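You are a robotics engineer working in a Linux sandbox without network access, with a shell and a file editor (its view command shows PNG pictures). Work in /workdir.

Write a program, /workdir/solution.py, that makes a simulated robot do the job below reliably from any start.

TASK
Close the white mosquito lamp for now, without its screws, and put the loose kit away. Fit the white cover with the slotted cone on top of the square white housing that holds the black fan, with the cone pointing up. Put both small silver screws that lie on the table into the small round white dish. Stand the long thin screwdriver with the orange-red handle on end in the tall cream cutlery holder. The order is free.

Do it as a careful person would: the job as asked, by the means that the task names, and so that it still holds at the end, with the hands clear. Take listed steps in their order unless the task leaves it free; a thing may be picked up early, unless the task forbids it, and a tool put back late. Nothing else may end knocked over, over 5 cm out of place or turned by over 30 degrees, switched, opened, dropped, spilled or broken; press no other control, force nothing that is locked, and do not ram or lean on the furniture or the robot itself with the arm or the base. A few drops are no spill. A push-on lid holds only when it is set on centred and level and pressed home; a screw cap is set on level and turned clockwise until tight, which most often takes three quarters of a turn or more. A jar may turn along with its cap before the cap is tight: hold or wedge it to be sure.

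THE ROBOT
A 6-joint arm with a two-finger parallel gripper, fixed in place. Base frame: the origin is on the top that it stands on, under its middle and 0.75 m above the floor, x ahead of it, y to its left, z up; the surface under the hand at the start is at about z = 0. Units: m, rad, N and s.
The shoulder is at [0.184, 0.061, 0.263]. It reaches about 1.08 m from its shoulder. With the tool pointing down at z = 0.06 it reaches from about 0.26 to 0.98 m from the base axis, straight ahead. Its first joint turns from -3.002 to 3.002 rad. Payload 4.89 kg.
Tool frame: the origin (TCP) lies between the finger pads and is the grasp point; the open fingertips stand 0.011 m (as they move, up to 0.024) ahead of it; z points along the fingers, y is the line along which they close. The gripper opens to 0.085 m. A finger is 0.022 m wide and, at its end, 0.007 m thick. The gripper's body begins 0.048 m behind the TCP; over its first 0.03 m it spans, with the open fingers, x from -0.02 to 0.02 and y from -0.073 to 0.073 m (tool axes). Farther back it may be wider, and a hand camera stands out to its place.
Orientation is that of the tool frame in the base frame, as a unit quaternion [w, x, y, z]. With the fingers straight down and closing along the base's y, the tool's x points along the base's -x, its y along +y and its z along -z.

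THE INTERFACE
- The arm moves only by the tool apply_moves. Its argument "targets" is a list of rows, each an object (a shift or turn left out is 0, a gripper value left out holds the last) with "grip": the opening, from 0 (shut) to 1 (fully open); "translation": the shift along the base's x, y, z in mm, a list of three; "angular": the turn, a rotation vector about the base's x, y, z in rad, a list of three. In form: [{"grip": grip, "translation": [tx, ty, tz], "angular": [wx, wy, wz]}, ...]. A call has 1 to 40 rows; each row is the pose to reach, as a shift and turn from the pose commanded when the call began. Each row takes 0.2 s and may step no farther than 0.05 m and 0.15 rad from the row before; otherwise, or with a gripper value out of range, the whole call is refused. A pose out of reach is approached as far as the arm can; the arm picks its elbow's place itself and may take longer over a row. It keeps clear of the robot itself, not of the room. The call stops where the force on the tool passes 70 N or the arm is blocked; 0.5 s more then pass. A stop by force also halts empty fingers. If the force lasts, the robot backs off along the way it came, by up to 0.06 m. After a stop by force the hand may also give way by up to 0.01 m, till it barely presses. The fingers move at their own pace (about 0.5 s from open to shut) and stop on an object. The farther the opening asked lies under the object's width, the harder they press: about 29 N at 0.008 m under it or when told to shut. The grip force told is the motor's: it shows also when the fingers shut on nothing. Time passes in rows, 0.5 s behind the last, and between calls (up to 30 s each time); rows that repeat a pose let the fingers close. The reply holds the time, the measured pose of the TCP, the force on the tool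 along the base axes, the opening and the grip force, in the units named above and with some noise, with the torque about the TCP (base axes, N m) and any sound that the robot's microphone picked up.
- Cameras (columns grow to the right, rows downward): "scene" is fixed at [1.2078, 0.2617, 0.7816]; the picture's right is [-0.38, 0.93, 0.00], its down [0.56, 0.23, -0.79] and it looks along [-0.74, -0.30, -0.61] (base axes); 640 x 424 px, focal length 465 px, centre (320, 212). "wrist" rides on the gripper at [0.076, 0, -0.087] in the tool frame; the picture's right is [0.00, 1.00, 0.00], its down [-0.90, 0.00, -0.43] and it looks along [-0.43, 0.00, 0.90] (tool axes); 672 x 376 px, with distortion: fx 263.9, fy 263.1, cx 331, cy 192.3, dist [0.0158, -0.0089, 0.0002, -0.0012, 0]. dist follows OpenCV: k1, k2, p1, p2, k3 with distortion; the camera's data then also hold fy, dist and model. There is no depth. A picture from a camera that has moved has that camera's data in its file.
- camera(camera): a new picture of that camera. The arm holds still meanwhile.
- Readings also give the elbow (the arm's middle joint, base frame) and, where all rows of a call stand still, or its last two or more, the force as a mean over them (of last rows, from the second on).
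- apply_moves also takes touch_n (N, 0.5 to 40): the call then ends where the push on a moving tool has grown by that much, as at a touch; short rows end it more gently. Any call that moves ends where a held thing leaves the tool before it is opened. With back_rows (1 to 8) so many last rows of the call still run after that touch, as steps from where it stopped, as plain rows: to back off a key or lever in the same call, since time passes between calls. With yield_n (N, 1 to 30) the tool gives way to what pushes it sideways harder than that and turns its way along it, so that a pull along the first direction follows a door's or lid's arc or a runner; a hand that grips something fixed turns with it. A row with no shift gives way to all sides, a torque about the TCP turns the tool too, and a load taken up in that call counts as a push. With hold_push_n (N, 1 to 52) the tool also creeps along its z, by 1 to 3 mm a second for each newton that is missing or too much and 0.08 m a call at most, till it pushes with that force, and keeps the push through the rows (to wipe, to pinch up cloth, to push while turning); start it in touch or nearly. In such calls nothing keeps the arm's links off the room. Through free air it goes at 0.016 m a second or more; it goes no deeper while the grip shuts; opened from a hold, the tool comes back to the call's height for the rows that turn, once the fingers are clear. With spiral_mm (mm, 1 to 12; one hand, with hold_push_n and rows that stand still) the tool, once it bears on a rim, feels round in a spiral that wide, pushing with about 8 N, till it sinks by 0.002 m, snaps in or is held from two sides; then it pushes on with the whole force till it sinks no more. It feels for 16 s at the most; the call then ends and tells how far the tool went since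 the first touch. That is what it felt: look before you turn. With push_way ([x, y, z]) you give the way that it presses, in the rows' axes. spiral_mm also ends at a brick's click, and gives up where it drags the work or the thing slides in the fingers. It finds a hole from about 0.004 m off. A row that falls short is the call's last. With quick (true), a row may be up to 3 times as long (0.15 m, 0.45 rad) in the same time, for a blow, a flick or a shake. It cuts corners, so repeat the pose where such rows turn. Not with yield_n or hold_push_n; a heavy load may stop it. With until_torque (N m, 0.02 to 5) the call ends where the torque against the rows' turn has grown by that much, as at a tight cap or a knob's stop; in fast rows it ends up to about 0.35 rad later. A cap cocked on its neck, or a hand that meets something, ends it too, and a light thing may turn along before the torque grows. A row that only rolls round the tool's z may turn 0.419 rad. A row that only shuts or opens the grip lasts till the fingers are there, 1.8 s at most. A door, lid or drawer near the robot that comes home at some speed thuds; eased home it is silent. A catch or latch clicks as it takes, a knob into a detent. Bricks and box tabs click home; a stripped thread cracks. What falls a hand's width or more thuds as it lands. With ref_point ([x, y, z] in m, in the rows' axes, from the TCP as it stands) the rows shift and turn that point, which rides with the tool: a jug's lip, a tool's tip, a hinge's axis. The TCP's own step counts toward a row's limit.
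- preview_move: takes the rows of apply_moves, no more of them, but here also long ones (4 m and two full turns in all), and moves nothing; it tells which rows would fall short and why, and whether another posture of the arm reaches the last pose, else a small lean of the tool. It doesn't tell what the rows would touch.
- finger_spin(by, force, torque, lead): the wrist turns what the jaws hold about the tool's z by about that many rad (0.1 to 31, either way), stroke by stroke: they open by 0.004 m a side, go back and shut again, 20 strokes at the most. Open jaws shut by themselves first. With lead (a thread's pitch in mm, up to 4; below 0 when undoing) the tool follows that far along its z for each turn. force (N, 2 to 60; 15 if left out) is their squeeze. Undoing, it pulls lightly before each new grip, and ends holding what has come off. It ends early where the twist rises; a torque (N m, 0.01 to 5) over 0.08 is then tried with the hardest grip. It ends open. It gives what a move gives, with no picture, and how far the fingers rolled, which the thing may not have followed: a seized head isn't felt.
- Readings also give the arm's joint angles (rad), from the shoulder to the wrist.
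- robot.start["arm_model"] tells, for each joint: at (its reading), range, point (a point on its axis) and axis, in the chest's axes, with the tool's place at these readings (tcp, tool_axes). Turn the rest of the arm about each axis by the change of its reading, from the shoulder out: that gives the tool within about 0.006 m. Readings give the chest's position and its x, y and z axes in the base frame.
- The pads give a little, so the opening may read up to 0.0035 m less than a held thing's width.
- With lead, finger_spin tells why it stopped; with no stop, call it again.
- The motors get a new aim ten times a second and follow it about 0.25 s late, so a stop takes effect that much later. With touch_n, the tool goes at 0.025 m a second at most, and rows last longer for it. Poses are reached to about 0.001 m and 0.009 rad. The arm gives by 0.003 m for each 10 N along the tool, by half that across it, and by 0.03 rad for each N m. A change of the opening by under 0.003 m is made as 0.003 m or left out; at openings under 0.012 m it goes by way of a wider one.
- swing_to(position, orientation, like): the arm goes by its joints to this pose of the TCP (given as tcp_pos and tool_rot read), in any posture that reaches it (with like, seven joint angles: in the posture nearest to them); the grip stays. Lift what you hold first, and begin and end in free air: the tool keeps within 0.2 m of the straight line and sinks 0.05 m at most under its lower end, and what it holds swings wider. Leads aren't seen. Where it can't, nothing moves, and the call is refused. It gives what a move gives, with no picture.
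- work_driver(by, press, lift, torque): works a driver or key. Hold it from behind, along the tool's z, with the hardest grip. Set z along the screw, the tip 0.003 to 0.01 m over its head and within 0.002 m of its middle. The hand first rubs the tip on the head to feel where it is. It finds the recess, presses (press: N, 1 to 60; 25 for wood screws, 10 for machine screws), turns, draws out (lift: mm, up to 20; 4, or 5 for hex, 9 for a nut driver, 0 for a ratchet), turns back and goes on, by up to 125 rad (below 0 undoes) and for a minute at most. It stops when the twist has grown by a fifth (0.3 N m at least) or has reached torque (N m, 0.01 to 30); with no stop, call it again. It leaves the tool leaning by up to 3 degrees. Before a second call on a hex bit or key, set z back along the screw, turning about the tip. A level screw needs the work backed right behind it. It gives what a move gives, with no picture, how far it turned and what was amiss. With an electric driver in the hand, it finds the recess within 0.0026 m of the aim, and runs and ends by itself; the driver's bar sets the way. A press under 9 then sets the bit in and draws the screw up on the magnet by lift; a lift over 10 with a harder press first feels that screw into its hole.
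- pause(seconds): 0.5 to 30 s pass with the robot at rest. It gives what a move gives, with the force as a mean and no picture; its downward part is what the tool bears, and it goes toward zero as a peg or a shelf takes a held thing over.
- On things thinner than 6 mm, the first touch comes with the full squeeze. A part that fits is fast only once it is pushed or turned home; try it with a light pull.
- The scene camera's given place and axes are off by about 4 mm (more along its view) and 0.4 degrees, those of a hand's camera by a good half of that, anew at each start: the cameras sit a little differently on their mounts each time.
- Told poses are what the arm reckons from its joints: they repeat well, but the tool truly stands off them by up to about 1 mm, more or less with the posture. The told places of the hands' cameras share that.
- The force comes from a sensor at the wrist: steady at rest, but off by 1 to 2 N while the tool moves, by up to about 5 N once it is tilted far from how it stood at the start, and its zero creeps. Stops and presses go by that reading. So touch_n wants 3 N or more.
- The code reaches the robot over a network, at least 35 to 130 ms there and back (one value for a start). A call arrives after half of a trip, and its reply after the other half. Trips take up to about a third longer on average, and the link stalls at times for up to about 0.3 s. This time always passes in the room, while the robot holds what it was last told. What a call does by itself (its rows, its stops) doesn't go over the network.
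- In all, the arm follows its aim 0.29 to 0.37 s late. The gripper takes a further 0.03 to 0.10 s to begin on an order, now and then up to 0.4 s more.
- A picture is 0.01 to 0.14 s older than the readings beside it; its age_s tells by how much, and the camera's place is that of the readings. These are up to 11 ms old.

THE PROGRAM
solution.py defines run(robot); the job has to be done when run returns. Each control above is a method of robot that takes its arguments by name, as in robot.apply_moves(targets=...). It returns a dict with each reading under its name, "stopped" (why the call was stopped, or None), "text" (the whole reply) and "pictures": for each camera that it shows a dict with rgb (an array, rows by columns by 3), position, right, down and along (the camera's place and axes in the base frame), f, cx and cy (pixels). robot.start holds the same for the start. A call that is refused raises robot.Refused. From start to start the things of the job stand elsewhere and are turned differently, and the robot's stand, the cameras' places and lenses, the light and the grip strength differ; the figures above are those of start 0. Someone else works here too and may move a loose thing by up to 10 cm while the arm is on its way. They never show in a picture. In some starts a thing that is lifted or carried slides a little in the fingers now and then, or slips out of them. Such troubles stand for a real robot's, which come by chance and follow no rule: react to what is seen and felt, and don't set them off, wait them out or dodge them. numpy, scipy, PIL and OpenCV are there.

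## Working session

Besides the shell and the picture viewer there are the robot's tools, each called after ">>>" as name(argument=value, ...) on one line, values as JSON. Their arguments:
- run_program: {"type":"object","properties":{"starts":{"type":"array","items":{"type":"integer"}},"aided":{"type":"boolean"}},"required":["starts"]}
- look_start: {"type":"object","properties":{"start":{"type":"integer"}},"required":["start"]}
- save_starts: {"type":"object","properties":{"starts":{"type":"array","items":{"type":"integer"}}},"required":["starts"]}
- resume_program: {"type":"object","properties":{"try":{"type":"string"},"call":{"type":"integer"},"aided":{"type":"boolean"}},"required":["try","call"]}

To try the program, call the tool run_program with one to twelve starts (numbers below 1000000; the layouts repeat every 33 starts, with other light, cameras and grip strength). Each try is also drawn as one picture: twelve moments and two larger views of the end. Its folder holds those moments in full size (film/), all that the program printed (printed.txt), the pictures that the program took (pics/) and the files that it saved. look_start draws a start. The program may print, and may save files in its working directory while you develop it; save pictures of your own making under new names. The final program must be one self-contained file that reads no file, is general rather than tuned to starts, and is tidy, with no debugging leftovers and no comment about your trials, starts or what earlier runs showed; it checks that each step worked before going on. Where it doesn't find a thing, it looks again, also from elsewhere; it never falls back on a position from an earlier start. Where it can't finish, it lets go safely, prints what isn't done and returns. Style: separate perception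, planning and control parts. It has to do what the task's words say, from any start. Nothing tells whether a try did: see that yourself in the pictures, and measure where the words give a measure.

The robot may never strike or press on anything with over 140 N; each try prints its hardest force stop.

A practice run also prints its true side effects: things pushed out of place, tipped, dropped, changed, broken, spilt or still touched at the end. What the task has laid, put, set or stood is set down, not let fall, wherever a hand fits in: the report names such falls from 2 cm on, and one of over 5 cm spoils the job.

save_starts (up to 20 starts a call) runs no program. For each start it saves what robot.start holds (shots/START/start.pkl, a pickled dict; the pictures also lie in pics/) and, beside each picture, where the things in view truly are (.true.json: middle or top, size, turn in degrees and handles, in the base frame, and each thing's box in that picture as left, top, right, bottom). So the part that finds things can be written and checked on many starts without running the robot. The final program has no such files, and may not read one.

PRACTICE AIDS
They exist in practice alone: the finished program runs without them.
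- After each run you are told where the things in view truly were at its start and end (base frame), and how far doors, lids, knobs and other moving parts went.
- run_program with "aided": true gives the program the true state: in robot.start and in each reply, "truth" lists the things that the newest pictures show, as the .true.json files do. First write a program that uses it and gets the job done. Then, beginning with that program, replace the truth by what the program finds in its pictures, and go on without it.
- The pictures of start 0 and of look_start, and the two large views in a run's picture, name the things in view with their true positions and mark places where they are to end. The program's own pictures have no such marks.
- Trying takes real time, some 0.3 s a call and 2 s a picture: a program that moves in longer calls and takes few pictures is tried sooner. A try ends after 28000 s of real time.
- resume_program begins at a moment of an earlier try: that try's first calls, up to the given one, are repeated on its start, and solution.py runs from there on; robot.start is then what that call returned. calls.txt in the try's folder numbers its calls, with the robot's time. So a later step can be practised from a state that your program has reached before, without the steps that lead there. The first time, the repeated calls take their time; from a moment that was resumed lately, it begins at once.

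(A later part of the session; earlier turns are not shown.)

```bash
cd /workdir && mkdir -p dev && cat > dev/summ.py <<'E'
import json,pickle,glob,numpy as np
for s in range(40):
    try: t=json.load(open(f'shots/{s}/pics/000_scene.true.json'))
    except: continue
    w=json.load(open(f'shots/{s}/pics/000_wrist.true.json'))
    d=pickle.load(open(f'shots/{s}/start.pkl','rb'))
    th={x['name']:x for x in t['things']+w['things']}
    print(s,'tcp',d['tcp_pos'],d['tool_rot'],'cam',d['pictures']['scene']['position'],d['pictures']['scene']['f'],d['pictures']['wrist']['f'], 'chest',d.get('chest position'))
    for n,x in th.items():
        if 'size' in x: print('    ',n,x['centre'],x['size'],x['yaw'],x['tilt'],x['foot_top_z'])
E
python3 dev/summ.py
```

```text
0 tcp [0.4124, -0.4118, 0.4731] [0.0, 0.0, 1.0, 0.0] cam [1.2078 0.2617 0.7816] 465.0 263.9 chest [0.0, -0.0001, 0.2629]
     slotted cone cover [0.63, -0.36, 0.027] [0.097, 0.097, 0.055] 90.0 0 [0.0, 0.055]
     mosquito lamp housing [0.612, -0.218, 0.04] [0.097, 0.097, 0.08] 87.0 0 [0.0, 0.08]
     small dish [0.64, 0.3, 0.011] [0.1, 0.098, 0.023] 90.0 0 [0.0, 0.023]
     red screwdriver [0.641, 0.146, 0.006] [0.018, 0.016, 0.185] 94.0 92 [-0.006, 0.018]
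     cutlery holder [0.543, 0.05, 0.11] [0.089, 0.092, 0.184] 81.0 0 [0.018, 0.202]
     rice cooker [0.3, -0.275, 0.079] [0.325, 0.254, 0.157] 97.0 0 [0.0, 0.157]
1 tcp [0.3895, -0.4322, 0.4687] [0.0, -0.001, 1.0, 0.0] cam [1.1503 0.4703 0.7142] 442.0 263.9 chest [-0.0001, 0.0, 0.2631]
     slotted cone cover [0.627, -0.401, 0.027] [0.097, 0.097, 0.055] -162.0 0 [0.0, 0.055]
     mosquito lamp housing [0.612, -0.218, 0.04] [0.097, 0.097, 0.08] 87.0 0 [0.0, 0.08]
     small dish [0.64, 0.3, 0.011] [0.1, 0.098, 0.023] 90.0 0 [0.0, 0.023]
     red screwdriver [0.641, 0.146, 0.006] [0.018, 0.016, 0.185] 94.0 92 [-0.006, 0.018]
     cutlery holder [0.543, 0.05, 0.11] [0.089, 0.092, 0.184] 81.0 0 [0.018, 0.202]
     rice cooker [0.3, -0.275, 0.079] [0.325, 0.254, 0.157] 97.0 0 [0.0, 0.157]
2 tcp [0.4216, -0.369, 0.4932] [0.0, -0.001, 1.0, 0.0] cam [1.3747 0.045  0.5633] 482.9 263.9 chest [-0.0001, 0.0001, 0.2631]
     slotted cone cover [0.63, -0.36, 0.027] [0.097, 0.097, 0.055] 90.0 0 [0.0, 0.055]
     mosquito lamp housing [0.612, -0.218, 0.04] [0.097, 0.097, 0.08] 87.0 0 [0.0, 0.08]
     small dish [0.64, 0.3, 0.011] [0.1, 0.098, 0.023] 90.0 0 [0.0, 0.023]
     red screwdriver [0.641, 0.146, 0.006] [0.018, 0.016, 0.185] 94.0 92 [-0.006, 0.018]
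     cutlery holder [0.543, 0.05, 0.11] [0.089, 0.092, 0.184] 81.0 0 [0.018, 0.202]
     rice cooker [0.3, -0.275, 0.079] [0.325, 0.254, 0.157] 97.0 0 [0.0, 0.157]
3 tcp [0.4429, 0.257, 0.4878] [0.001, 0.0, 1.0, 0.0] cam [0.9703 0.5089 0.8522] 460.7 263.9 chest [-0.0001, -0.0001, 0.263]
     slotted cone cover [0.56, -0.426, 0.027] [0.097, 0.097, 0.055] 38.0 0 [0.0, 0.055]
     mosquito lamp housing [0.612, -0.219, 0.04] [0.097, 0.097, 0.08] 87.0 0 [0.0, 0.08]
     small dish [0.64, 0.3, 0.011] [0.1, 0.098, 0.023] 90.0 0 [0.0, 0.023]
     red screwdriver [0.641, 0.146, 0.006] [0.018, 0.016, 0.185] 94.0 92 [-0.006, 0.018]
     cutlery holder [0.543, 0.05, 0.11] [0.089, 0.092, 0.184] 81.0 0 [0.018, 0.202]
4 tcp [0.579, -0.1607, 0.4583] [0.0, -0.001, 1.0, 0.0] cam [1.5971 0.1515 0.8918] 582.5 263.9 chest [-0.0001, -0.0003, 0.2632]
     slotted cone cover [0.63, -0.36, 0.027] [0.097, 0.097, 0.055] 90.0 0 [0.0, 0.055]
     mosquito lamp housing [0.612, -0.218, 0.04] [0.097, 0.097, 0.08] 87.0 0 [0.0, 0.08]
     small dish [0.64, 0.3, 0.011] [0.1, 0.098, 0.023] 90.0 0 [0.0, 0.023]
     red screwdriver [0.641, 0.146, 0.006] [0.018, 0.016, 0.185] 94.0 92 [-0.006, 0.018]
     cutlery holder [0.543, 0.05, 0.11] [0.089, 0.092, 0.184] 81.0 0 [0.018, 0.202]
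     lamp fan [0.611, -0.218, 0.065] [0.065, 0.065, 0.018] 84.0 0 [0.056, 0.074]
5 tcp [0.4853, 0.2898, 0.4713] [0.001, 0.0, 1.0, 0.0] cam [ 0.3029 -0.2047  1.2162] 582.5 263.9 chest [-0.0, -0.0, 0.2632]
     slotted cone cover [0.67, -0.443, 0.027] [0.097, 0.097, 0.055] 114.0 0 [0.0, 0.055]
     mosquito lamp housing [0.612, -0.169, 0.04] [0.097, 0.097, 0.08] 87.0 0 [0.0, 0.08]
     small dish [0.697, 0.324, 0.011] [0.1, 0.098, 0.023] 78.0 0 [0.0, 0.023]
     red screwdriver [0.641, 0.196, 0.006] [0.018, 0.016, 0.185] 94.0 92 [-0.006, 0.018]
     cutlery holder [0.543, 0.1, 0.11] [0.089, 0.092, 0.184] 81.0 0 [0.018, 0.202]
6 tcp [0.4317, -0.0202, 0.4667] [0.001, -0.001, 1.0, -0.001] cam [0.9916 0.5416 0.808 ] 458.0 263.9 chest [0.0, 0.0001, 0.2628]
     slotted cone cover [0.54, -0.477, 0.027] [0.097, 0.097, 0.055] 60.0 0 [0.0, 0.055]
     mosquito lamp housing [0.612, -0.218, 0.04] [0.097, 0.097, 0.08] 87.0 0 [0.0, 0.08]
     small dish [0.64, 0.3, 0.011] [0.1, 0.098, 0.023] 90.0 0 [0.0, 0.023]
     red screwdriver [0.641, 0.146, 0.006] [0.018, 0.016, 0.185] 94.0 92 [-0.006, 0.018]
     cutlery holder [0.543, 0.05, 0.11] [0.089, 0.092, 0.184] 81.0 0 [0.018, 0.202]
7 tcp [0.5427, 0.1399, 0.4632] [0.001, -0.002, 1.0, 0.0] cam [1.5379 0.0963 1.1035] 582.5 263.9 chest [-0.0001, 0.0001, 0.2628]
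     slotted cone cover [0.673, -0.494, 0.027] [0.097, 0.097, 0.055] 88.0 0 [0.0, 0.055]
     mosquito lamp housing [0.612, -0.218, 0.04] [0.097, 0.097, 0.08] 87.0 0 [0.0, 0.08]
     small dish [0.64, 0.3, 0.011] [0.1, 0.098, 0.023] 90.0 0 [0.0, 0.023]
     red screwdriver [0.641, 0.146, 0.006] [0.018, 0.016, 0.185] 94.0 92 [-0.006, 0.018]
     cutlery holder [0.543, 0.05, 0.11] [0.089, 0.092, 0.184] 81.0 0 [0.018, 0.202]
8 tcp [0.4775, -0.2938, 0.5079] [0.0, 0.0, 1.0, 0.0] cam [ 1.1887 -0.5213  0.7846] 428.5 263.9 chest [0.0001, -0.0002, 0.2633]
     slotted cone cover [0.612, -0.447, 0.027] [0.097, 0.097, 0.055] 169.0 0 [0.0, 0.055]
     mosquito lamp housing [0.612, -0.168, 0.04] [0.097, 0.097, 0.08] 87.0 0 [0.0, 0.08]
     small dish [0.64, 0.35, 0.011] [0.1, 0.098, 0.023] 90.0 0 [0.0, 0.023]
     red screwdriver [0.641, 0.196, 0.006] [0.018, 0.016, 0.185] 94.0 92 [-0.006, 0.018]
     cutlery holder [0.543, 0.1, 0.11] [0.089, 0.092, 0.184] 81.0 0 [0.018, 0.202]
9 tcp [0.321, -0.3751, 0.4467] [-0.001, 0.0, 1.0, 0.0] cam [1.1702 0.3408 0.8626] 457.8 263.9 chest [-0.0002, 0.0001, 0.2632]
     slotted cone cover [0.671, -0.483, 0.027] [0.097, 0.097, 0.055] -104.0 0 [0.0, 0.055]
     mosquito lamp housing [0.612, -0.218, 0.04] [0.097, 0.097, 0.08] 87.0 0 [0.0, 0.08]
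     small dish [0.64, 0.3, 0.011] [0.1, 0.098, 0.023] 90.0 0 [0.0, 0.023]
     red screwdriver [0.641, 0.146, 0.006] [0.018, 0.016, 0.185] 94.0 92 [-0.006, 0.018]
     cutlery holder [0.543, 0.05, 0.11] [0.089, 0.092, 0.184] 81.0 0 [0.018, 0.202]
     rice cooker [0.3, -0.275, 0.079] [0.325, 0.254, 0.157] 97.0 0 [0.0, 0.157]
10 tcp [0.5773, 0.1521, 0.4176] [0.0, 0.0, 1.0, -0.001] cam [ 0.2138 -0.5301  0.9696] 511.6 263.9 chest [0.0, 0.0001, 0.2628]
     slotted cone cover [0.63, -0.36, 0.027] [0.097, 0.097, 0.055] 90.0 0 [0.0, 0.055]
     mosquito lamp housing [0.612, -0.218, 0.04] [0.097, 0.097, 0.08] 87.0 0 [0.0, 0.08]
     long screw [0.65, -0.108, 0.002] [0.006, 0.006, 0.024] 90.0 86 [-0.002, 0.007]
     small dish [0.64, 0.3, 0.011] [0.1, 0.098, 0.023] 90.0 0 [0.0, 0.023]
     red screwdriver [0.641, 0.146, 0.006] [0.018, 0.016, 0.185] 94.0 92 [-0.006, 0.018]
     cutlery holder [0.543, 0.05, 0.11] [0.089, 0.092, 0.184] 81.0 0 [0.018, 0.202]
     clear drip tray [0.543, 0.049, 0.013] [0.094, 0.098, 0.026] 81.0 0 [0.0, 0.026]
     hot air brush [0.443, 0.12, 0.024] [0.055, 0.059, 0.355] 92.0 87 [-0.014, 0.062]
     marker cap [0.463, 0.076, 0.008] [0.017, 0.017, 0.033] -39.0 90 [-0.003, 0.019]
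11 tcp [0.4631, 0.2582, 0.4756] [0.001, -0.001, 1.0, 0.001] cam [1.1962 0.292  0.7825] 471.9 263.9 chest [-0.0001, -0.0, 0.2631]
     slotted cone cover [0.63, -0.36, 0.027] [0.097, 0.097, 0.055] 90.0 0 [0.0, 0.055]
     mosquito lamp housing [0.612, -0.219, 0.04] [0.097, 0.097, 0.08] 87.0 0 [0.0, 0.08]
     small dish [0.64, 0.3, 0.011] [0.1, 0.098, 0.023] 90.0 0 [0.0, 0.023]
     red screwdriver [0.641, 0.146, 0.006] [0.018, 0.016, 0.185] 94.0 92 [-0.006, 0.018]
     cutlery holder [0.543, 0.05, 0.11] [0.089, 0.092, 0.184] 81.0 0 [0.018, 0.202]
12 tcp [0.4117, 0.144, 0.4945] [0.0, 0.0, 1.0, 0.0] cam [ 1.11   -0.401   0.8509] 419.2 263.9 chest [0.0, 0.0, 0.2631]
     slotted cone cover [0.63, -0.36, 0.027] [0.097, 0.097, 0.055] 90.0 0 [0.0, 0.055]
     mosquito lamp housing [0.612, -0.219, 0.04] [0.097, 0.097, 0.08] 87.0 0 [0.0, 0.08]
     small dish [0.64, 0.3, 0.011] [0.1, 0.098, 0.023] 90.0 0 [0.0, 0.023]
     red screwdriver [0.641, 0.146, 0.006] [0.018, 0.016, 0.185] 94.0 92 [-0.006, 0.018]
     cutlery holder [0.543, 0.05, 0.11] [0.089, 0.092, 0.184] 81.0 0 [0.018, 0.202]
13 tcp [0.5961, -0.2269, 0.4337] [0.0, -0.001, 1.0, -0.001] cam [1.1704 0.1502 0.9278] 496.0 263.9 chest [-0.0, -0.0, 0.2632]
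     slotted cone cover [0.696, -0.361, 0.027] [0.097, 0.097, 0.055] 81.0 0 [0.0, 0.055]
     mosquito lamp housing [0.612, -0.218, 0.04] [0.097, 0.097, 0.08] 87.0 0 [0.0, 0.08]
     long screw [0.58, -0.108, 0.002] [0.006, 0.006, 0.024] 90.0 86 [-0.002, 0.007]
     small dish [0.64, 0.3, 0.011] [0.1, 0.098, 0.023] 90.0 0 [0.0, 0.023]
     red screwdriver [0.641, 0.146, 0.006] [0.018, 0.016, 0.185] 94.0 92 [-0.006, 0.018]
     cutlery holder [0.543, 0.05, 0.11] [0.089, 0.092, 0.184] 81.0 0 [0.018, 0.202]
     lamp fan [0.611, -0.218, 0.065] [0.065, 0.065, 0.018] 84.0 0 [0.056, 0.074]
14 tcp [0.4645, 0.0734, 0.454] [0.0, 0.0, 1.0, 0.0] cam [1.2143 0.2828 0.7983] 507.4 263.9 chest [0.0002, -0.0, 0.263]
     slotted cone cover [0.65, -0.39, 0.027] [0.097, 0.097, 0.055] -100.0 0 [0.0, 0.055]
     mosquito lamp housing [0.612, -0.218, 0.04] [0.097, 0.097, 0.08] 87.0 0 [0.0, 0.08]
     small dish [0.64, 0.3, 0.011] [0.1, 0.098, 0.023] 90.0 0 [0.0, 0.023]
     red screwdriver [0.641, 0.146, 0.006] [0.018, 0.016, 0.185] 94.0 92 [-0.006, 0.018]
     cutlery holder [0.543, 0.05, 0.11] [0.089, 0.092, 0.184] 81.0 0 [0.018, 0.202]
     hot air brush [0.443, 0.12, 0.024] [0.055, 0.059, 0.355] 92.0 87 [-0.014, 0.062]
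     marker cap [0.463, 0.076, 0.008] [0.017, 0.017, 0.033] -39.0 90 [-0.003, 0.019]
     green marker [0.433, 0.04, 0.008] [0.017, 0.017, 0.104] -39.0 90 [-0.003, 0.019]
15 tcp [0.5372, 0.0197, 0.4724] [0.001, -0.002, 1.0, 0.0] cam [ 1.0873 -0.101   1.0744] 544.5 263.9 chest [0.0003, 0.0001, 0.263]
     slotted cone cover [0.684, -0.446, 0.027] [0.097, 0.097, 0.055] -101.0 0 [0.0, 0.055]
     mosquito lamp housing [0.612, -0.168, 0.04] [0.097, 0.097, 0.08] 87.0 0 [0.0, 0.08]
     small dish [0.69, 0.335, 0.011] [0.1, 0.098, 0.023] 1.0 0 [0.0, 0.023]
     red screwdriver [0.641, 0.196, 0.006] [0.018, 0.016, 0.185] 94.0 92 [-0.006, 0.018]
     cutlery holder [0.543, 0.1, 0.11] [0.089, 0.092, 0.184] 81.0 0 [0.018, 0.202]
16 tcp [0.423, -0.1863, 0.4251] [-0.001, 0.002, 1.0, 0.0] cam [ 1.1723 -0.1489  1.0122] 470.1 263.9 chest [-0.0, -0.0002, 0.2629]
     slotted cone cover [0.699, -0.432, 0.027] [0.097, 0.097, 0.055] -20.0 0 [0.0, 0.055]
     mosquito lamp housing [0.612, -0.168, 0.04] [0.097, 0.097, 0.08] 87.0 0 [0.0, 0.08]
     small dish [0.69, 0.33, 0.011] [0.1, 0.098, 0.023] 8.0 0 [0.0, 0.023]
     red screwdriver [0.641, 0.196, 0.006] [0.018, 0.016, 0.185] 94.0 92 [-0.006, 0.018]
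     cutlery holder [0.543, 0.1, 0.11] [0.089, 0.092, 0.184] 81.0 0 [0.018, 0.202]
     rice cooker [0.3, -0.225, 0.079] [0.325, 0.254, 0.157] 97.0 0 [0.0, 0.157]
     lamp fan [0.611, -0.168, 0.065] [0.065, 0.065, 0.018] 84.0 0 [0.056, 0.074]
17 tcp [0.4585, -0.3221, 0.5011] [-0.001, -0.003, 1.0, -0.001] cam [ 1.4302 -0.107   1.1594] 582.5 263.9 chest [-0.0002, 0.0, 0.2631]
     slotted cone cover [0.524, -0.426, 0.027] [0.097, 0.097, 0.055] -88.0 0 [0.0, 0.055]
     mosquito lamp housing [0.612, -0.218, 0.04] [0.097, 0.097, 0.08] 87.0 0 [0.0, 0.08]
     small dish [0.64, 0.3, 0.011] [0.1, 0.098, 0.023] 90.0 0 [0.0, 0.023]
     red screwdriver [0.641, 0.146, 0.006] [0.018, 0.016, 0.185] 94.0 92 [-0.006, 0.018]
     cutlery holder [0.543, 0.05, 0.11] [0.089, 0.092, 0.184] 81.0 0 [0.018, 0.202]
18 tcp [0.5208, 0.2239, 0.4361] [0.0, 0.001, 1.0, -0.001] cam [1.0967 0.3775 0.836 ] 454.4 263.9 chest [-0.0, -0.0, 0.2628]
     slotted cone cover [0.624, -0.442, 0.027] [0.097, 0.097, 0.055] -85.0 0 [0.0, 0.055]
     mosquito lamp housing [0.612, -0.219, 0.04] [0.097, 0.097, 0.08] 87.0 0 [0.0, 0.08]
     long screw [0.58, -0.109, 0.002] [0.006, 0.006, 0.024] 90.0 86 [-0.002, 0.007]
     small dish [0.674, 0.263, 0.011] [0.1, 0.098, 0.023] 77.0 0 [0.0, 0.023]
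     red screwdriver [0.641, 0.146, 0.006] [0.018, 0.016, 0.185] 94.0 92 [-0.006, 0.018]
     cutlery holder [0.543, 0.05, 0.11] [0.089, 0.092, 0.184] 81.0 0 [0.018, 0.202]
     vented catch box [0.35, 0.27, 0.031] [0.102, 0.102, 0.061] 98.0 0 [0.0, 0.061]
     hot air brush [0.443, 0.119, 0.024] [0.055, 0.059, 0.355] 92.0 87 [-0.014, 0.062]
19 tcp [0.5544, -0.1874, 0.4432] [0.0, -0.001, 1.0, 0.0] cam [1.1458 0.1835 0.934 ] 456.1 263.9 chest [0.0, -0.0002, 0.2631]
     slotted cone cover [0.647, -0.423, 0.027] [0.097, 0.097, 0.055] 170.0 0 [0.0, 0.055]
     mosquito lamp housing [0.612, -0.218, 0.04] [0.097, 0.097, 0.08] 87.0 0 [0.0, 0.08]
     small dish [0.697, 0.272, 0.011] [0.1, 0.098, 0.023] 41.0 0 [0.0, 0.023]
     red screwdriver [0.641, 0.146, 0.006] [0.018, 0.016, 0.185] 94.0 92 [-0.006, 0.018]
     cutlery holder [0.543, 0.05, 0.11] [0.089, 0.092, 0.184] 81.0 0 [0.018, 0.202]
     lamp fan [0.611, -0.218, 0.065] [0.065, 0.065, 0.018] 84.0 0 [0.056, 0.074]
20 tcp [0.4782, -0.2181, 0.4833] [-0.001, -0.002, 1.0, 0.0] cam [0.2454 0.4568 0.9779] 504.9 263.9 chest [0.0002, -0.0001, 0.2628]
     slotted cone cover [0.628, -0.431, 0.027] [0.097, 0.097, 0.055] 70.0 0 [0.0, 0.055]
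     mosquito lamp housing [0.612, -0.218, 0.04] [0.097, 0.097, 0.08] 87.0 0 [0.0, 0.08]
     small dish [0.707, 0.262, 0.011] [0.1, 0.098, 0.023] -102.0 0 [0.0, 0.023]
     red screwdriver [0.641, 0.146, 0.006] [0.018, 0.016, 0.185] 94.0 92 [-0.006, 0.018]
     cutlery holder [0.543, 0.05, 0.11] [0.089, 0.092, 0.184] 81.0 0 [0.018, 0.202]
     lamp fan [0.611, -0.218, 0.065] [0.065, 0.065, 0.018] 84.0 0 [0.056, 0.074]
21 tcp [0.4943, 0.0845, 0.4318] [0.0, -0.001, 1.0, 0.0] cam [ 1.2714 -0.1847  0.7467] 518.7 263.9 chest [0.0001, -0.0, 0.2631]
     slotted cone cover [0.577, -0.357, 0.027] [0.097, 0.097, 0.055] 14.0 0 [0.0, 0.055]
     mosquito lamp housing [0.612, -0.218, 0.04] [0.097, 0.097, 0.08] 87.0 0 [0.0, 0.08]
     long screw [0.58, -0.108, 0.002] [0.006, 0.006, 0.024] 90.0 86 [-0.002, 0.007]
     small dish [0.64, 0.3, 0.011] [0.1, 0.098, 0.023] 90.0 0 [0.0, 0.023]
     red screwdriver [0.641, 0.146, 0.006] [0.018, 0.016, 0.185] 94.0 92 [-0.006, 0.018]
     cutlery holder [0.543, 0.05, 0.11] [0.089, 0.092, 0.184] 81.0 0 [0.018, 0.202]
     hot air brush [0.443, 0.12, 0.024] [0.055, 0.059, 0.355] 92.0 87 [-0.014, 0.062]
     marker cap [0.463, 0.076, 0.008] [0.017, 0.017, 0.033] -39.0 90 [-0.003, 0.019]
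     clear drip tray [0.543, 0.049, 0.013] [0.094, 0.098, 0.026] 81.0 0 [0.0, 0.026]
     green marker [0.433, 0.04, 0.008] [0.017, 0.017, 0.104] -39.0 90 [-0.003, 0.019]
22 tcp [0.4525, 0.3425, 0.4138] [0.0, 0.0, 1.0, 0.0] cam [ 1.1421 -0.1343  0.9941] 527.2 263.9 chest [0.0, 0.0, 0.2631]
     slotted cone cover [0.509, -0.505, 0.027] [0.097, 0.097, 0.055] -4.0 0 [0.0, 0.055]
     mosquito lamp housing [0.612, -0.219, 0.04] [0.097, 0.097, 0.08] 87.0 0 [0.0, 0.08]
     small dish [0.64, 0.3, 0.011] [0.1, 0.098, 0.023] 90.0 0 [0.0, 0.023]
     red screwdriver [0.641, 0.146, 0.006] [0.018, 0.016, 0.185] 94.0 92 [-0.006, 0.018]
     cutlery holder [0.543, 0.05, 0.11] [0.089, 0.092, 0.184] 81.0 0 [0.018, 0.202]
     vented catch box [0.35, 0.27, 0.031] [0.102, 0.102, 0.061] 98.0 0 [0.0, 0.061]
     insulating tape [0.515, 0.385, 0.01] [0.062, 0.062, 0.019] 90.0 0 [0.0, 0.019]
     pliers [0.581, 0.44, 0.008] [0.173, 0.04, 0.016] 127.0 1 [-0.002, 0.017]
     wooden box [0.288, 0.485, 0.03] [0.15, 0.095, 0.06] 76.0 0 [0.0, 0.06]
     aa battery [0.422, 0.713, 0.16] [0.05, 0.014, 0.015] 87.0 13 [0.151, 0.169]
     nut [0.572, 0.692, 0.157] [0.019, 0.016, 0.008] 73.0 0 [0.153, 0.161]
23 tcp [0.4533, 0.3661, 0.4764] [0.0, 0.0, 1.0, 0.0] cam [ 1.2248 -0.3695  0.7499] 420.0 263.9 chest [0.0002, 0.0001, 0.263]
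     slotted cone cover [0.674, -0.313, 0.027] [0.097, 0.097, 0.055] 72.0 0 [0.0, 0.055]
     mosquito lamp housing [0.612, -0.169, 0.04] [0.097, 0.097, 0.08] 87.0 0 [0.0, 0.08]
     small dish [0.681, 0.325, 0.011] [0.1, 0.098, 0.023] 166.0 0 [0.0, 0.023]
     red screwdriver [0.641, 0.196, 0.006] [0.018, 0.016, 0.185] 94.0 92 [-0.006, 0.018]
     cutlery holder [0.543, 0.1, 0.11] [0.089, 0.092, 0.184] 81.0 0 [0.018, 0.202]
24 tcp [0.5624, -0.1102, 0.4474] [0.0, -0.001, 1.0, 0.0] cam [ 1.2535 -0.0752  0.8754] 512.9 263.9 chest [-0.0002, 0.0, 0.2629]
     slotted cone cover [0.521, -0.495, 0.027] [0.097, 0.097, 0.055] -16.0 0 [0.0, 0.055]
     mosquito lamp housing [0.612, -0.218, 0.04] [0.097, 0.097, 0.08] 87.0 0 [0.0, 0.08]
     small dish [0.663, 0.28, 0.011] [0.1, 0.098, 0.023] -88.0 0 [0.0, 0.023]
     red screwdriver [0.641, 0.146, 0.006] [0.018, 0.016, 0.185] 94.0 92 [-0.006, 0.018]
     cutlery holder [0.543, 0.05, 0.11] [0.089, 0.092, 0.184] 81.0 0 [0.018, 0.202]
     lamp fan [0.611, -0.218, 0.065] [0.065, 0.065, 0.018] 84.0 0 [0.056, 0.074]
     black screwdriver [0.625, -0.046, 0.011] [0.024, 0.024, 0.154] -64.0 90 [-0.004, 0.026]
25 tcp [0.5245, 0.198, 0.4607] [0.0, -0.001, 1.0, 0.0] cam [1.0631 0.2255 0.9963] 466.3 263.9 chest [0.0001, 0.0001, 0.2631]
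     slotted cone cover [0.571, -0.491, 0.027] [0.097, 0.097, 0.055] -89.0 0 [0.0, 0.055]
     mosquito lamp housing [0.612, -0.218, 0.04] [0.097, 0.097, 0.08] 87.0 0 [0.0, 0.08]
     small dish [0.692, 0.279, 0.011] [0.1, 0.098, 0.023] -106.0 0 [0.0, 0.023]
     red screwdriver [0.641, 0.146, 0.006] [0.018, 0.016, 0.185] 94.0 92 [-0.006, 0.018]
     cutlery holder [0.543, 0.05, 0.11] [0.089, 0.092, 0.184] 81.0 0 [0.018, 0.202]
26 tcp [0.5156, -0.0135, 0.5199] [0.0, 0.0, 1.0, 0.0] cam [0.725  0.5297 0.9582] 451.3 263.9 chest [-0.0001, 0.0001, 0.2628]
     slotted cone cover [0.63, -0.36, 0.027] [0.097, 0.097, 0.055] 90.0 0 [0.0, 0.055]
     mosquito lamp housing [0.612, -0.218, 0.04] [0.097, 0.097, 0.08] 87.0 0 [0.0, 0.08]
     small dish [0.64, 0.3, 0.011] [0.1, 0.098, 0.023] 90.0 0 [0.0, 0.023]
     red screwdriver [0.641, 0.146, 0.006] [0.018, 0.016, 0.185] 94.0 92 [-0.006, 0.018]
     cutlery holder [0.543, 0.05, 0.11] [0.089, 0.092, 0.184] 81.0 0 [0.018, 0.202]
27 tcp [0.472, 0.1272, 0.4804] [0.0, -0.001, 1.0, 0.0] cam [0.8754 0.482  0.8908] 480.8 263.9 chest [0.0002, -0.0, 0.2631]
     slotted cone cover [0.63, -0.41, 0.027] [0.097, 0.097, 0.055] 90.0 0 [0.0, 0.055]
     mosquito lamp housing [0.612, -0.268, 0.04] [0.097, 0.097, 0.08] 87.0 0 [0.0, 0.08]
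     small dish [0.64, 0.25, 0.011] [0.1, 0.098, 0.023] 90.0 0 [0.0, 0.023]
     red screwdriver [0.641, 0.096, 0.006] [0.018, 0.016, 0.185] 94.0 92 [-0.006, 0.018]
     cutlery holder [0.543, 0.0, 0.11] [0.089, 0.092, 0.184] 81.0 0 [0.018, 0.202]
28 tcp [0.3857, 0.2965, 0.4446] [0.0, 0.0, 1.0, 0.0] cam [1.0316 0.1185 1.0049] 489.9 263.9 chest [0.0001, -0.0001, 0.2629]
     slotted cone cover [0.63, -0.36, 0.027] [0.097, 0.097, 0.055] 90.0 0 [0.0, 0.055]
     mosquito lamp housing [0.612, -0.219, 0.04] [0.097, 0.097, 0.08] 87.0 0 [0.0, 0.08]
     small dish [0.64, 0.3, 0.011] [0.1, 0.098, 0.023] 90.0 0 [0.0, 0.023]
     red screwdriver [0.641, 0.146, 0.006] [0.018, 0.016, 0.185] 94.0 92 [-0.006, 0.018]
     cutlery holder [0.543, 0.05, 0.11] [0.089, 0.092, 0.184] 81.0 0 [0.018, 0.202]
     vented catch box [0.35, 0.27, 0.031] [0.102, 0.102, 0.061] 98.0 0 [0.0, 0.061]
29 tcp [0.4386, -0.2533, 0.4371] [0.0, 0.0, 1.0, 0.0] cam [1.167  0.1782 0.871 ] 476.2 263.9 chest [0.0001, -0.0, 0.263]
     slotted cone cover [0.63, -0.36, 0.027] [0.097, 0.097, 0.055] 90.0 0 [0.0, 0.055]
     mosquito lamp housing [0.612, -0.219, 0.04] [0.097, 0.097, 0.08] 87.0 0 [0.0, 0.08]
     small dish [0.64, 0.3, 0.011] [0.1, 0.098, 0.023] 90.0 0 [0.0, 0.023]
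     red screwdriver [0.641, 0.146, 0.006] [0.018, 0.016, 0.185] 94.0 92 [-0.006, 0.018]
     cutlery holder [0.543, 0.05, 0.11] [0.089, 0.092, 0.184] 81.0 0 [0.018, 0.202]
     rice cooker [0.299, -0.276, 0.079] [0.325, 0.254, 0.157] 97.0 0 [0.0, 0.157]
     lamp fan [0.611, -0.218, 0.065] [0.065, 0.065, 0.018] 84.0 0 [0.056, 0.074]
30 tcp [0.5295, 0.1847, 0.4602] [-0.001, 0.0, 1.0, 0.0] cam [ 1.0551 -0.5344  0.7496] 406.3 263.9 chest [0.0001, 0.0, 0.263]
     slotted cone cover [0.63, -0.31, 0.027] [0.097, 0.097, 0.055] 90.0 0 [0.0, 0.055]
     mosquito lamp housing [0.612, -0.168, 0.04] [0.097, 0.097, 0.08] 87.0 0 [0.0, 0.08]
     small dish [0.64, 0.35, 0.011] [0.1, 0.098, 0.023] 90.0 0 [0.0, 0.023]
     red screwdriver [0.641, 0.196, 0.006] [0.018, 0.016, 0.185] 94.0 92 [-0.006, 0.018]
     cutlery holder [0.543, 0.1, 0.11] [0.089, 0.092, 0.184] 81.0 0 [0.018, 0.202]
31 tcp [0.441, 0.2834, 0.4145] [0.0, 0.0, 1.0, 0.0] cam [ 1.2264 -0.3029  0.7652] 491.8 263.9 chest [0.0001, -0.0002, 0.263]
     slotted cone cover [0.562, -0.356, 0.027] [0.097, 0.097, 0.055] -71.0 0 [0.0, 0.055]
     mosquito lamp housing [0.612, -0.219, 0.04] [0.097, 0.097, 0.08] 87.0 0 [0.0, 0.08]
     small dish [0.64, 0.3, 0.011] [0.1, 0.098, 0.023] 90.0 0 [0.0, 0.023]
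     red screwdriver [0.641, 0.146, 0.006] [0.018, 0.016, 0.185] 94.0 92 [-0.006, 0.018]
     cutlery holder [0.543, 0.05, 0.11] [0.089, 0.092, 0.184] 81.0 0 [0.018, 0.202]
     vented catch box [0.35, 0.27, 0.031] [0.102, 0.102, 0.061] 98.0 0 [0.0, 0.061]
     insulating tape [0.515, 0.385, 0.01] [0.062, 0.062, 0.019] 90.0 0 [0.0, 0.019]
     hot air brush [0.443, 0.119, 0.024] [0.055, 0.059, 0.355] 92.0 87 [-0.014, 0.062]
32 tcp [0.4518, -0.3278, 0.4188] [0.0, 0.0, 1.0, 0.0] cam [1.0381 0.3502 0.9117] 467.6 263.9 chest [-0.0, -0.0, 0.263]
     slotted cone cover [0.63, -0.36, 0.027] [0.097, 0.097, 0.055] 90.0 0 [0.0, 0.055]
     mosquito lamp housing [0.612, -0.219, 0.04] [0.097, 0.097, 0.08] 87.0 0 [0.0, 0.08]
     small dish [0.64, 0.3, 0.011] [0.1, 0.098, 0.023] 90.0 0 [0.0, 0.023]
     red screwdriver [0.641, 0.146, 0.006] [0.018, 0.016, 0.185] 94.0 92 [-0.006, 0.018]
     cutlery holder [0.543, 0.05, 0.11] [0.089, 0.092, 0.184] 81.0 0 [0.018, 0.202]
     rice cooker [0.299, -0.276, 0.079] [0.325, 0.254, 0.157] 97.0 0 [0.0, 0.157]
     lamp fan [0.611, -0.218, 0.065] [0.065, 0.065, 0.018] 84.0 0 [0.056, 0.074]
33 tcp [0.4235, -0.2782, 0.4546] [0.0, -0.001, 1.0, 0.0] cam [ 1.0937 -0.3252  0.9078] 427.7 263.9 chest [-0.0001, -0.0, 0.2631]
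     slotted cone cover [0.63, -0.36, 0.027] [0.097, 0.097, 0.055] 90.0 0 [0.0, 0.055]
     mosquito lamp housing [0.612, -0.218, 0.04] [0.097, 0.097, 0.08] 87.0 0 [0.0, 0.08]
     small dish [0.64, 0.3, 0.011] [0.1, 0.098, 0.023] 90.0 0 [0.0, 0.023]
     red screwdriver [0.641, 0.146, 0.006] [0.018, 0.016, 0.185] 94.0 92 [-0.006, 0.018]
     cutlery holder [0.543, 0.05, 0.11] [0.089, 0.092, 0.184] 81.0 0 [0.018, 0.202]
     rice cooker [0.3, -0.275, 0.079] [0.325, 0.254, 0.157] 97.0 0 [0.0, 0.157]
     lamp fan [0.611, -0.218, 0.065] [0.065, 0.065, 0.018] 84.0 0 [0.056, 0.074]
34 tcp [0.5847, 0.2709, 0.4253] [0.0, 0.0, 1.0, 0.0] cam [ 1.4648 -0.3665  1.0802] 582.5 263.9 chest [0.0, -0.0001, 0.2629]
     slotted cone cover [0.627, -0.401, 0.027] [0.097, 0.097, 0.055] -162.0 0 [0.0, 0.055]
     mosquito lamp housing [0.612, -0.219, 0.04] [0.097, 0.097, 0.08] 87.0 0 [0.0, 0.08]
     small dish [0.64, 0.3, 0.011] [0.1, 0.098, 0.023] 90.0 0 [0.0, 0.023]
     long screw [0.65, -0.109, 0.002] [0.006, 0.006, 0.024] 90.0 86 [-0.002, 0.007]
     red screwdriver [0.641, 0.146, 0.006] [0.018, 0.016, 0.185] 94.0 92 [-0.006, 0.018]
     cutlery holder [0.543, 0.05, 0.11] [0.089, 0.092, 0.184] 81.0 0 [0.018, 0.202]
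     insulating tape [0.515, 0.385, 0.01] [0.062, 0.062, 0.019] 90.0 0 [0.0, 0.019]
     pliers [0.581, 0.44, 0.008] [0.173, 0.04, 0.016] 127.0 1 [-0.002, 0.017]
35 tcp [0.6291, -0.0243, 0.4201] [0.0, 0.0, 1.0, 0.0] cam [1.465  0.4805 0.9226] 582.5 263.9 chest [0.0001, 0.0, 0.2631]
     slotted cone cover [0.63, -0.36, 0.027] [0.097, 0.097, 0.055] 90.0 0 [0.0, 0.055]
     mosquito lamp housing [0.612, -0.219, 0.04] [0.097, 0.097, 0.08] 87.0 0 [0.0, 0.08]
     long screw [0.65, -0.109, 0.002] [0.006, 0.006, 0.024] 90.0 86 [-0.002, 0.007]
     small dish [0.64, 0.3, 0.011] [0.1, 0.098, 0.023] 90.0 0 [0.0, 0.023]
     red screwdriver [0.641, 0.146, 0.006] [0.018, 0.016, 0.185] 94.0 92 [-0.006, 0.018]
     cutlery holder [0.543, 0.05, 0.11] [0.089, 0.092, 0.184] 81.0 0 [0.018, 0.202]
     lamp fan [0.611, -0.218, 0.065] [0.065, 0.065, 0.018] 84.0 0 [0.056, 0.074]
     black screwdriver [0.625, -0.047, 0.011] [0.024, 0.024, 0.154] -64.0 90 [-0.004, 0.026]
     clear drip tray [0.543, 0.049, 0.013] [0.094, 0.098, 0.026] 81.0 0 [0.0, 0.026]
36 tcp [0.5662, 0.0019, 0.4126] [0.0, 0.0, 1.0, 0.0] cam [1.2651 0.2376 0.7447] 486.2 263.9 chest [-0.0, -0.0001, 0.2628]
     slotted cone cover [0.56, -0.426, 0.027] [0.097, 0.097, 0.055] 38.0 0 [0.0, 0.055]
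     mosquito lamp housing [0.612, -0.218, 0.04] [0.097, 0.097, 0.08] 87.0 0 [0.0, 0.08]
     long screw [0.58, -0.108, 0.002] [0.006, 0.006, 0.024] 90.0 86 [-0.002, 0.007]
     small dish [0.64, 0.3, 0.011] [0.1, 0.098, 0.023] 90.0 0 [0.0, 0.023]
     red screwdriver [0.641, 0.146, 0.006] [0.018, 0.016, 0.185] 94.0 92 [-0.006, 0.018]
     cutlery holder [0.543, 0.05, 0.11] [0.089, 0.092, 0.184] 81.0 0 [0.018, 0.202]
     black screwdriver [0.625, -0.046, 0.011] [0.024, 0.024, 0.154] -64.0 90 [-0.004, 0.026]
     clear drip tray [0.543, 0.049, 0.013] [0.094, 0.098, 0.026] 81.0 0 [0.0, 0.026]
     lamp fan [0.611, -0.218, 0.065] [0.065, 0.065, 0.018] 84.0 0 [0.056, 0.074]
     marker cap [0.463, 0.076, 0.008] [0.017, 0.017, 0.033] -39.0 90 [-0.003, 0.019]
     hot air brush [0.443, 0.12, 0.024] [0.055, 0.059, 0.355] 92.0 87 [-0.014, 0.062]
     green marker [0.433, 0.04, 0.008] [0.017, 0.017, 0.104] -39.0 90 [-0.003, 0.019]
37 tcp [0.4704, -0.1057, 0.4225] [0.0, -0.001, 1.0, 0.0] cam [ 1.1547 -0.2151  0.8909] 464.2 263.9 chest [-0.0001, -0.0, 0.2629]
     slotted cone cover [0.63, -0.36, 0.027] [0.097, 0.097, 0.055] 90.0 0 [0.0, 0.055]
     mosquito lamp housing [0.612, -0.218, 0.04] [0.097, 0.097, 0.08] 87.0 0 [0.0, 0.08]
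     small dish [0.64, 0.3, 0.011] [0.1, 0.098, 0.023] 90.0 0 [0.0, 0.023]
     red screwdriver [0.641, 0.146, 0.006] [0.018, 0.016, 0.185] 94.0 92 [-0.006, 0.018]
     cutlery holder [0.543, 0.05, 0.11] [0.089, 0.092, 0.184] 81.0 0 [0.018, 0.202]
     lamp fan [0.611, -0.218, 0.065] [0.065, 0.065, 0.018] 84.0 0 [0.056, 0.074]
     rice cooker [0.3, -0.275, 0.079] [0.325, 0.254, 0.157] 97.0 0 [0.0, 0.157]
     black screwdriver [0.625, -0.046, 0.011] [0.024, 0.024, 0.154] -64.0 90 [-0.004, 0.026]
     green marker [0.433, 0.04, 0.008] [0.017, 0.017, 0.104] -39.0 90 [-0.003, 0.019]
38 tcp [0.3739, -0.3931, 0.5112] [0.0, 0.0, 1.0, 0.001] cam [0.1825 0.5071 0.9951] 505.6 263.9 chest [0.0, -0.0001, 0.2631]
     slotted cone cover [0.67, -0.443, 0.027] [0.097, 0.097, 0.055] 115.0 0 [0.0, 0.055]
     mosquito lamp housing [0.612, -0.168, 0.04] [0.097, 0.097, 0.08] 87.0 0 [0.0, 0.08]
     small dish [0.697, 0.324, 0.011] [0.1, 0.098, 0.023] 78.0 0 [0.0, 0.023]
     red screwdriver [0.641, 0.196, 0.006] [0.018, 0.016, 0.185] 94.0 92 [-0.006, 0.018]
     cutlery holder [0.543, 0.1, 0.11] [0.089, 0.092, 0.184] 81.0 0 [0.018, 0.202]
39 tcp [0.3721, -0.3642, 0.4559] [0.0, 0.0, 1.0, 0.0] cam [ 1.2578 -0.502   0.7247] 490.8 263.9 chest [0.0002, 0.0001, 0.2631]
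     slotted cone cover [0.54, -0.477, 0.027] [0.097, 0.097, 0.055] 60.0 0 [0.0, 0.055]
     mosquito lamp housing [0.612, -0.218, 0.04] [0.097, 0.097, 0.08] 87.0 0 [0.0, 0.08]
     small dish [0.64, 0.3, 0.011] [0.1, 0.098, 0.023] 90.0 0 [0.0, 0.023]
     red screwdriver [0.641, 0.146, 0.006] [0.018, 0.016, 0.185] 94.0 92 [-0.006, 0.018]
     cutlery holder [0.543, 0.05, 0.11] [0.089, 0.092, 0.184] 81.0 0 [0.018, 0.202]
     rice cooker [0.3, -0.275, 0.079] [0.325, 0.254, 0.157] 97.0 0 [0.0, 0.157]
```

```bash
cd /workdir && cat > dev/mont.py <<'E'
import sys,pickle,numpy as np,cv2
cam=sys.argv[1]; ids=list(map(int,sys.argv[3:]))
ims=[]
for s in ids:
    d=pickle.load(open(f'shots/{s}/start.pkl','rb'))
    im=d['pictures'][cam]['rgb'][:,:,::-1].copy()
    cv2.putText(im,str(s),(5,25),0,0.9,(0,0,255),2)
    ims.append(im)
while len(ims)%3: ims.append(ims[0]*0)
cv2.imwrite(sys.argv[2],np.vstack([np.hstack(ims[i:i+3]) for i in range(0,len(ims),3)]))
E
python3 dev/mont.py scene dev/m1.png 1 2 3 4 5 7 10 15 20; python3 dev/mont.py wrist dev/m2.png 4 7 10 13 15 19 24 35 36
```

```text
(no output)
```

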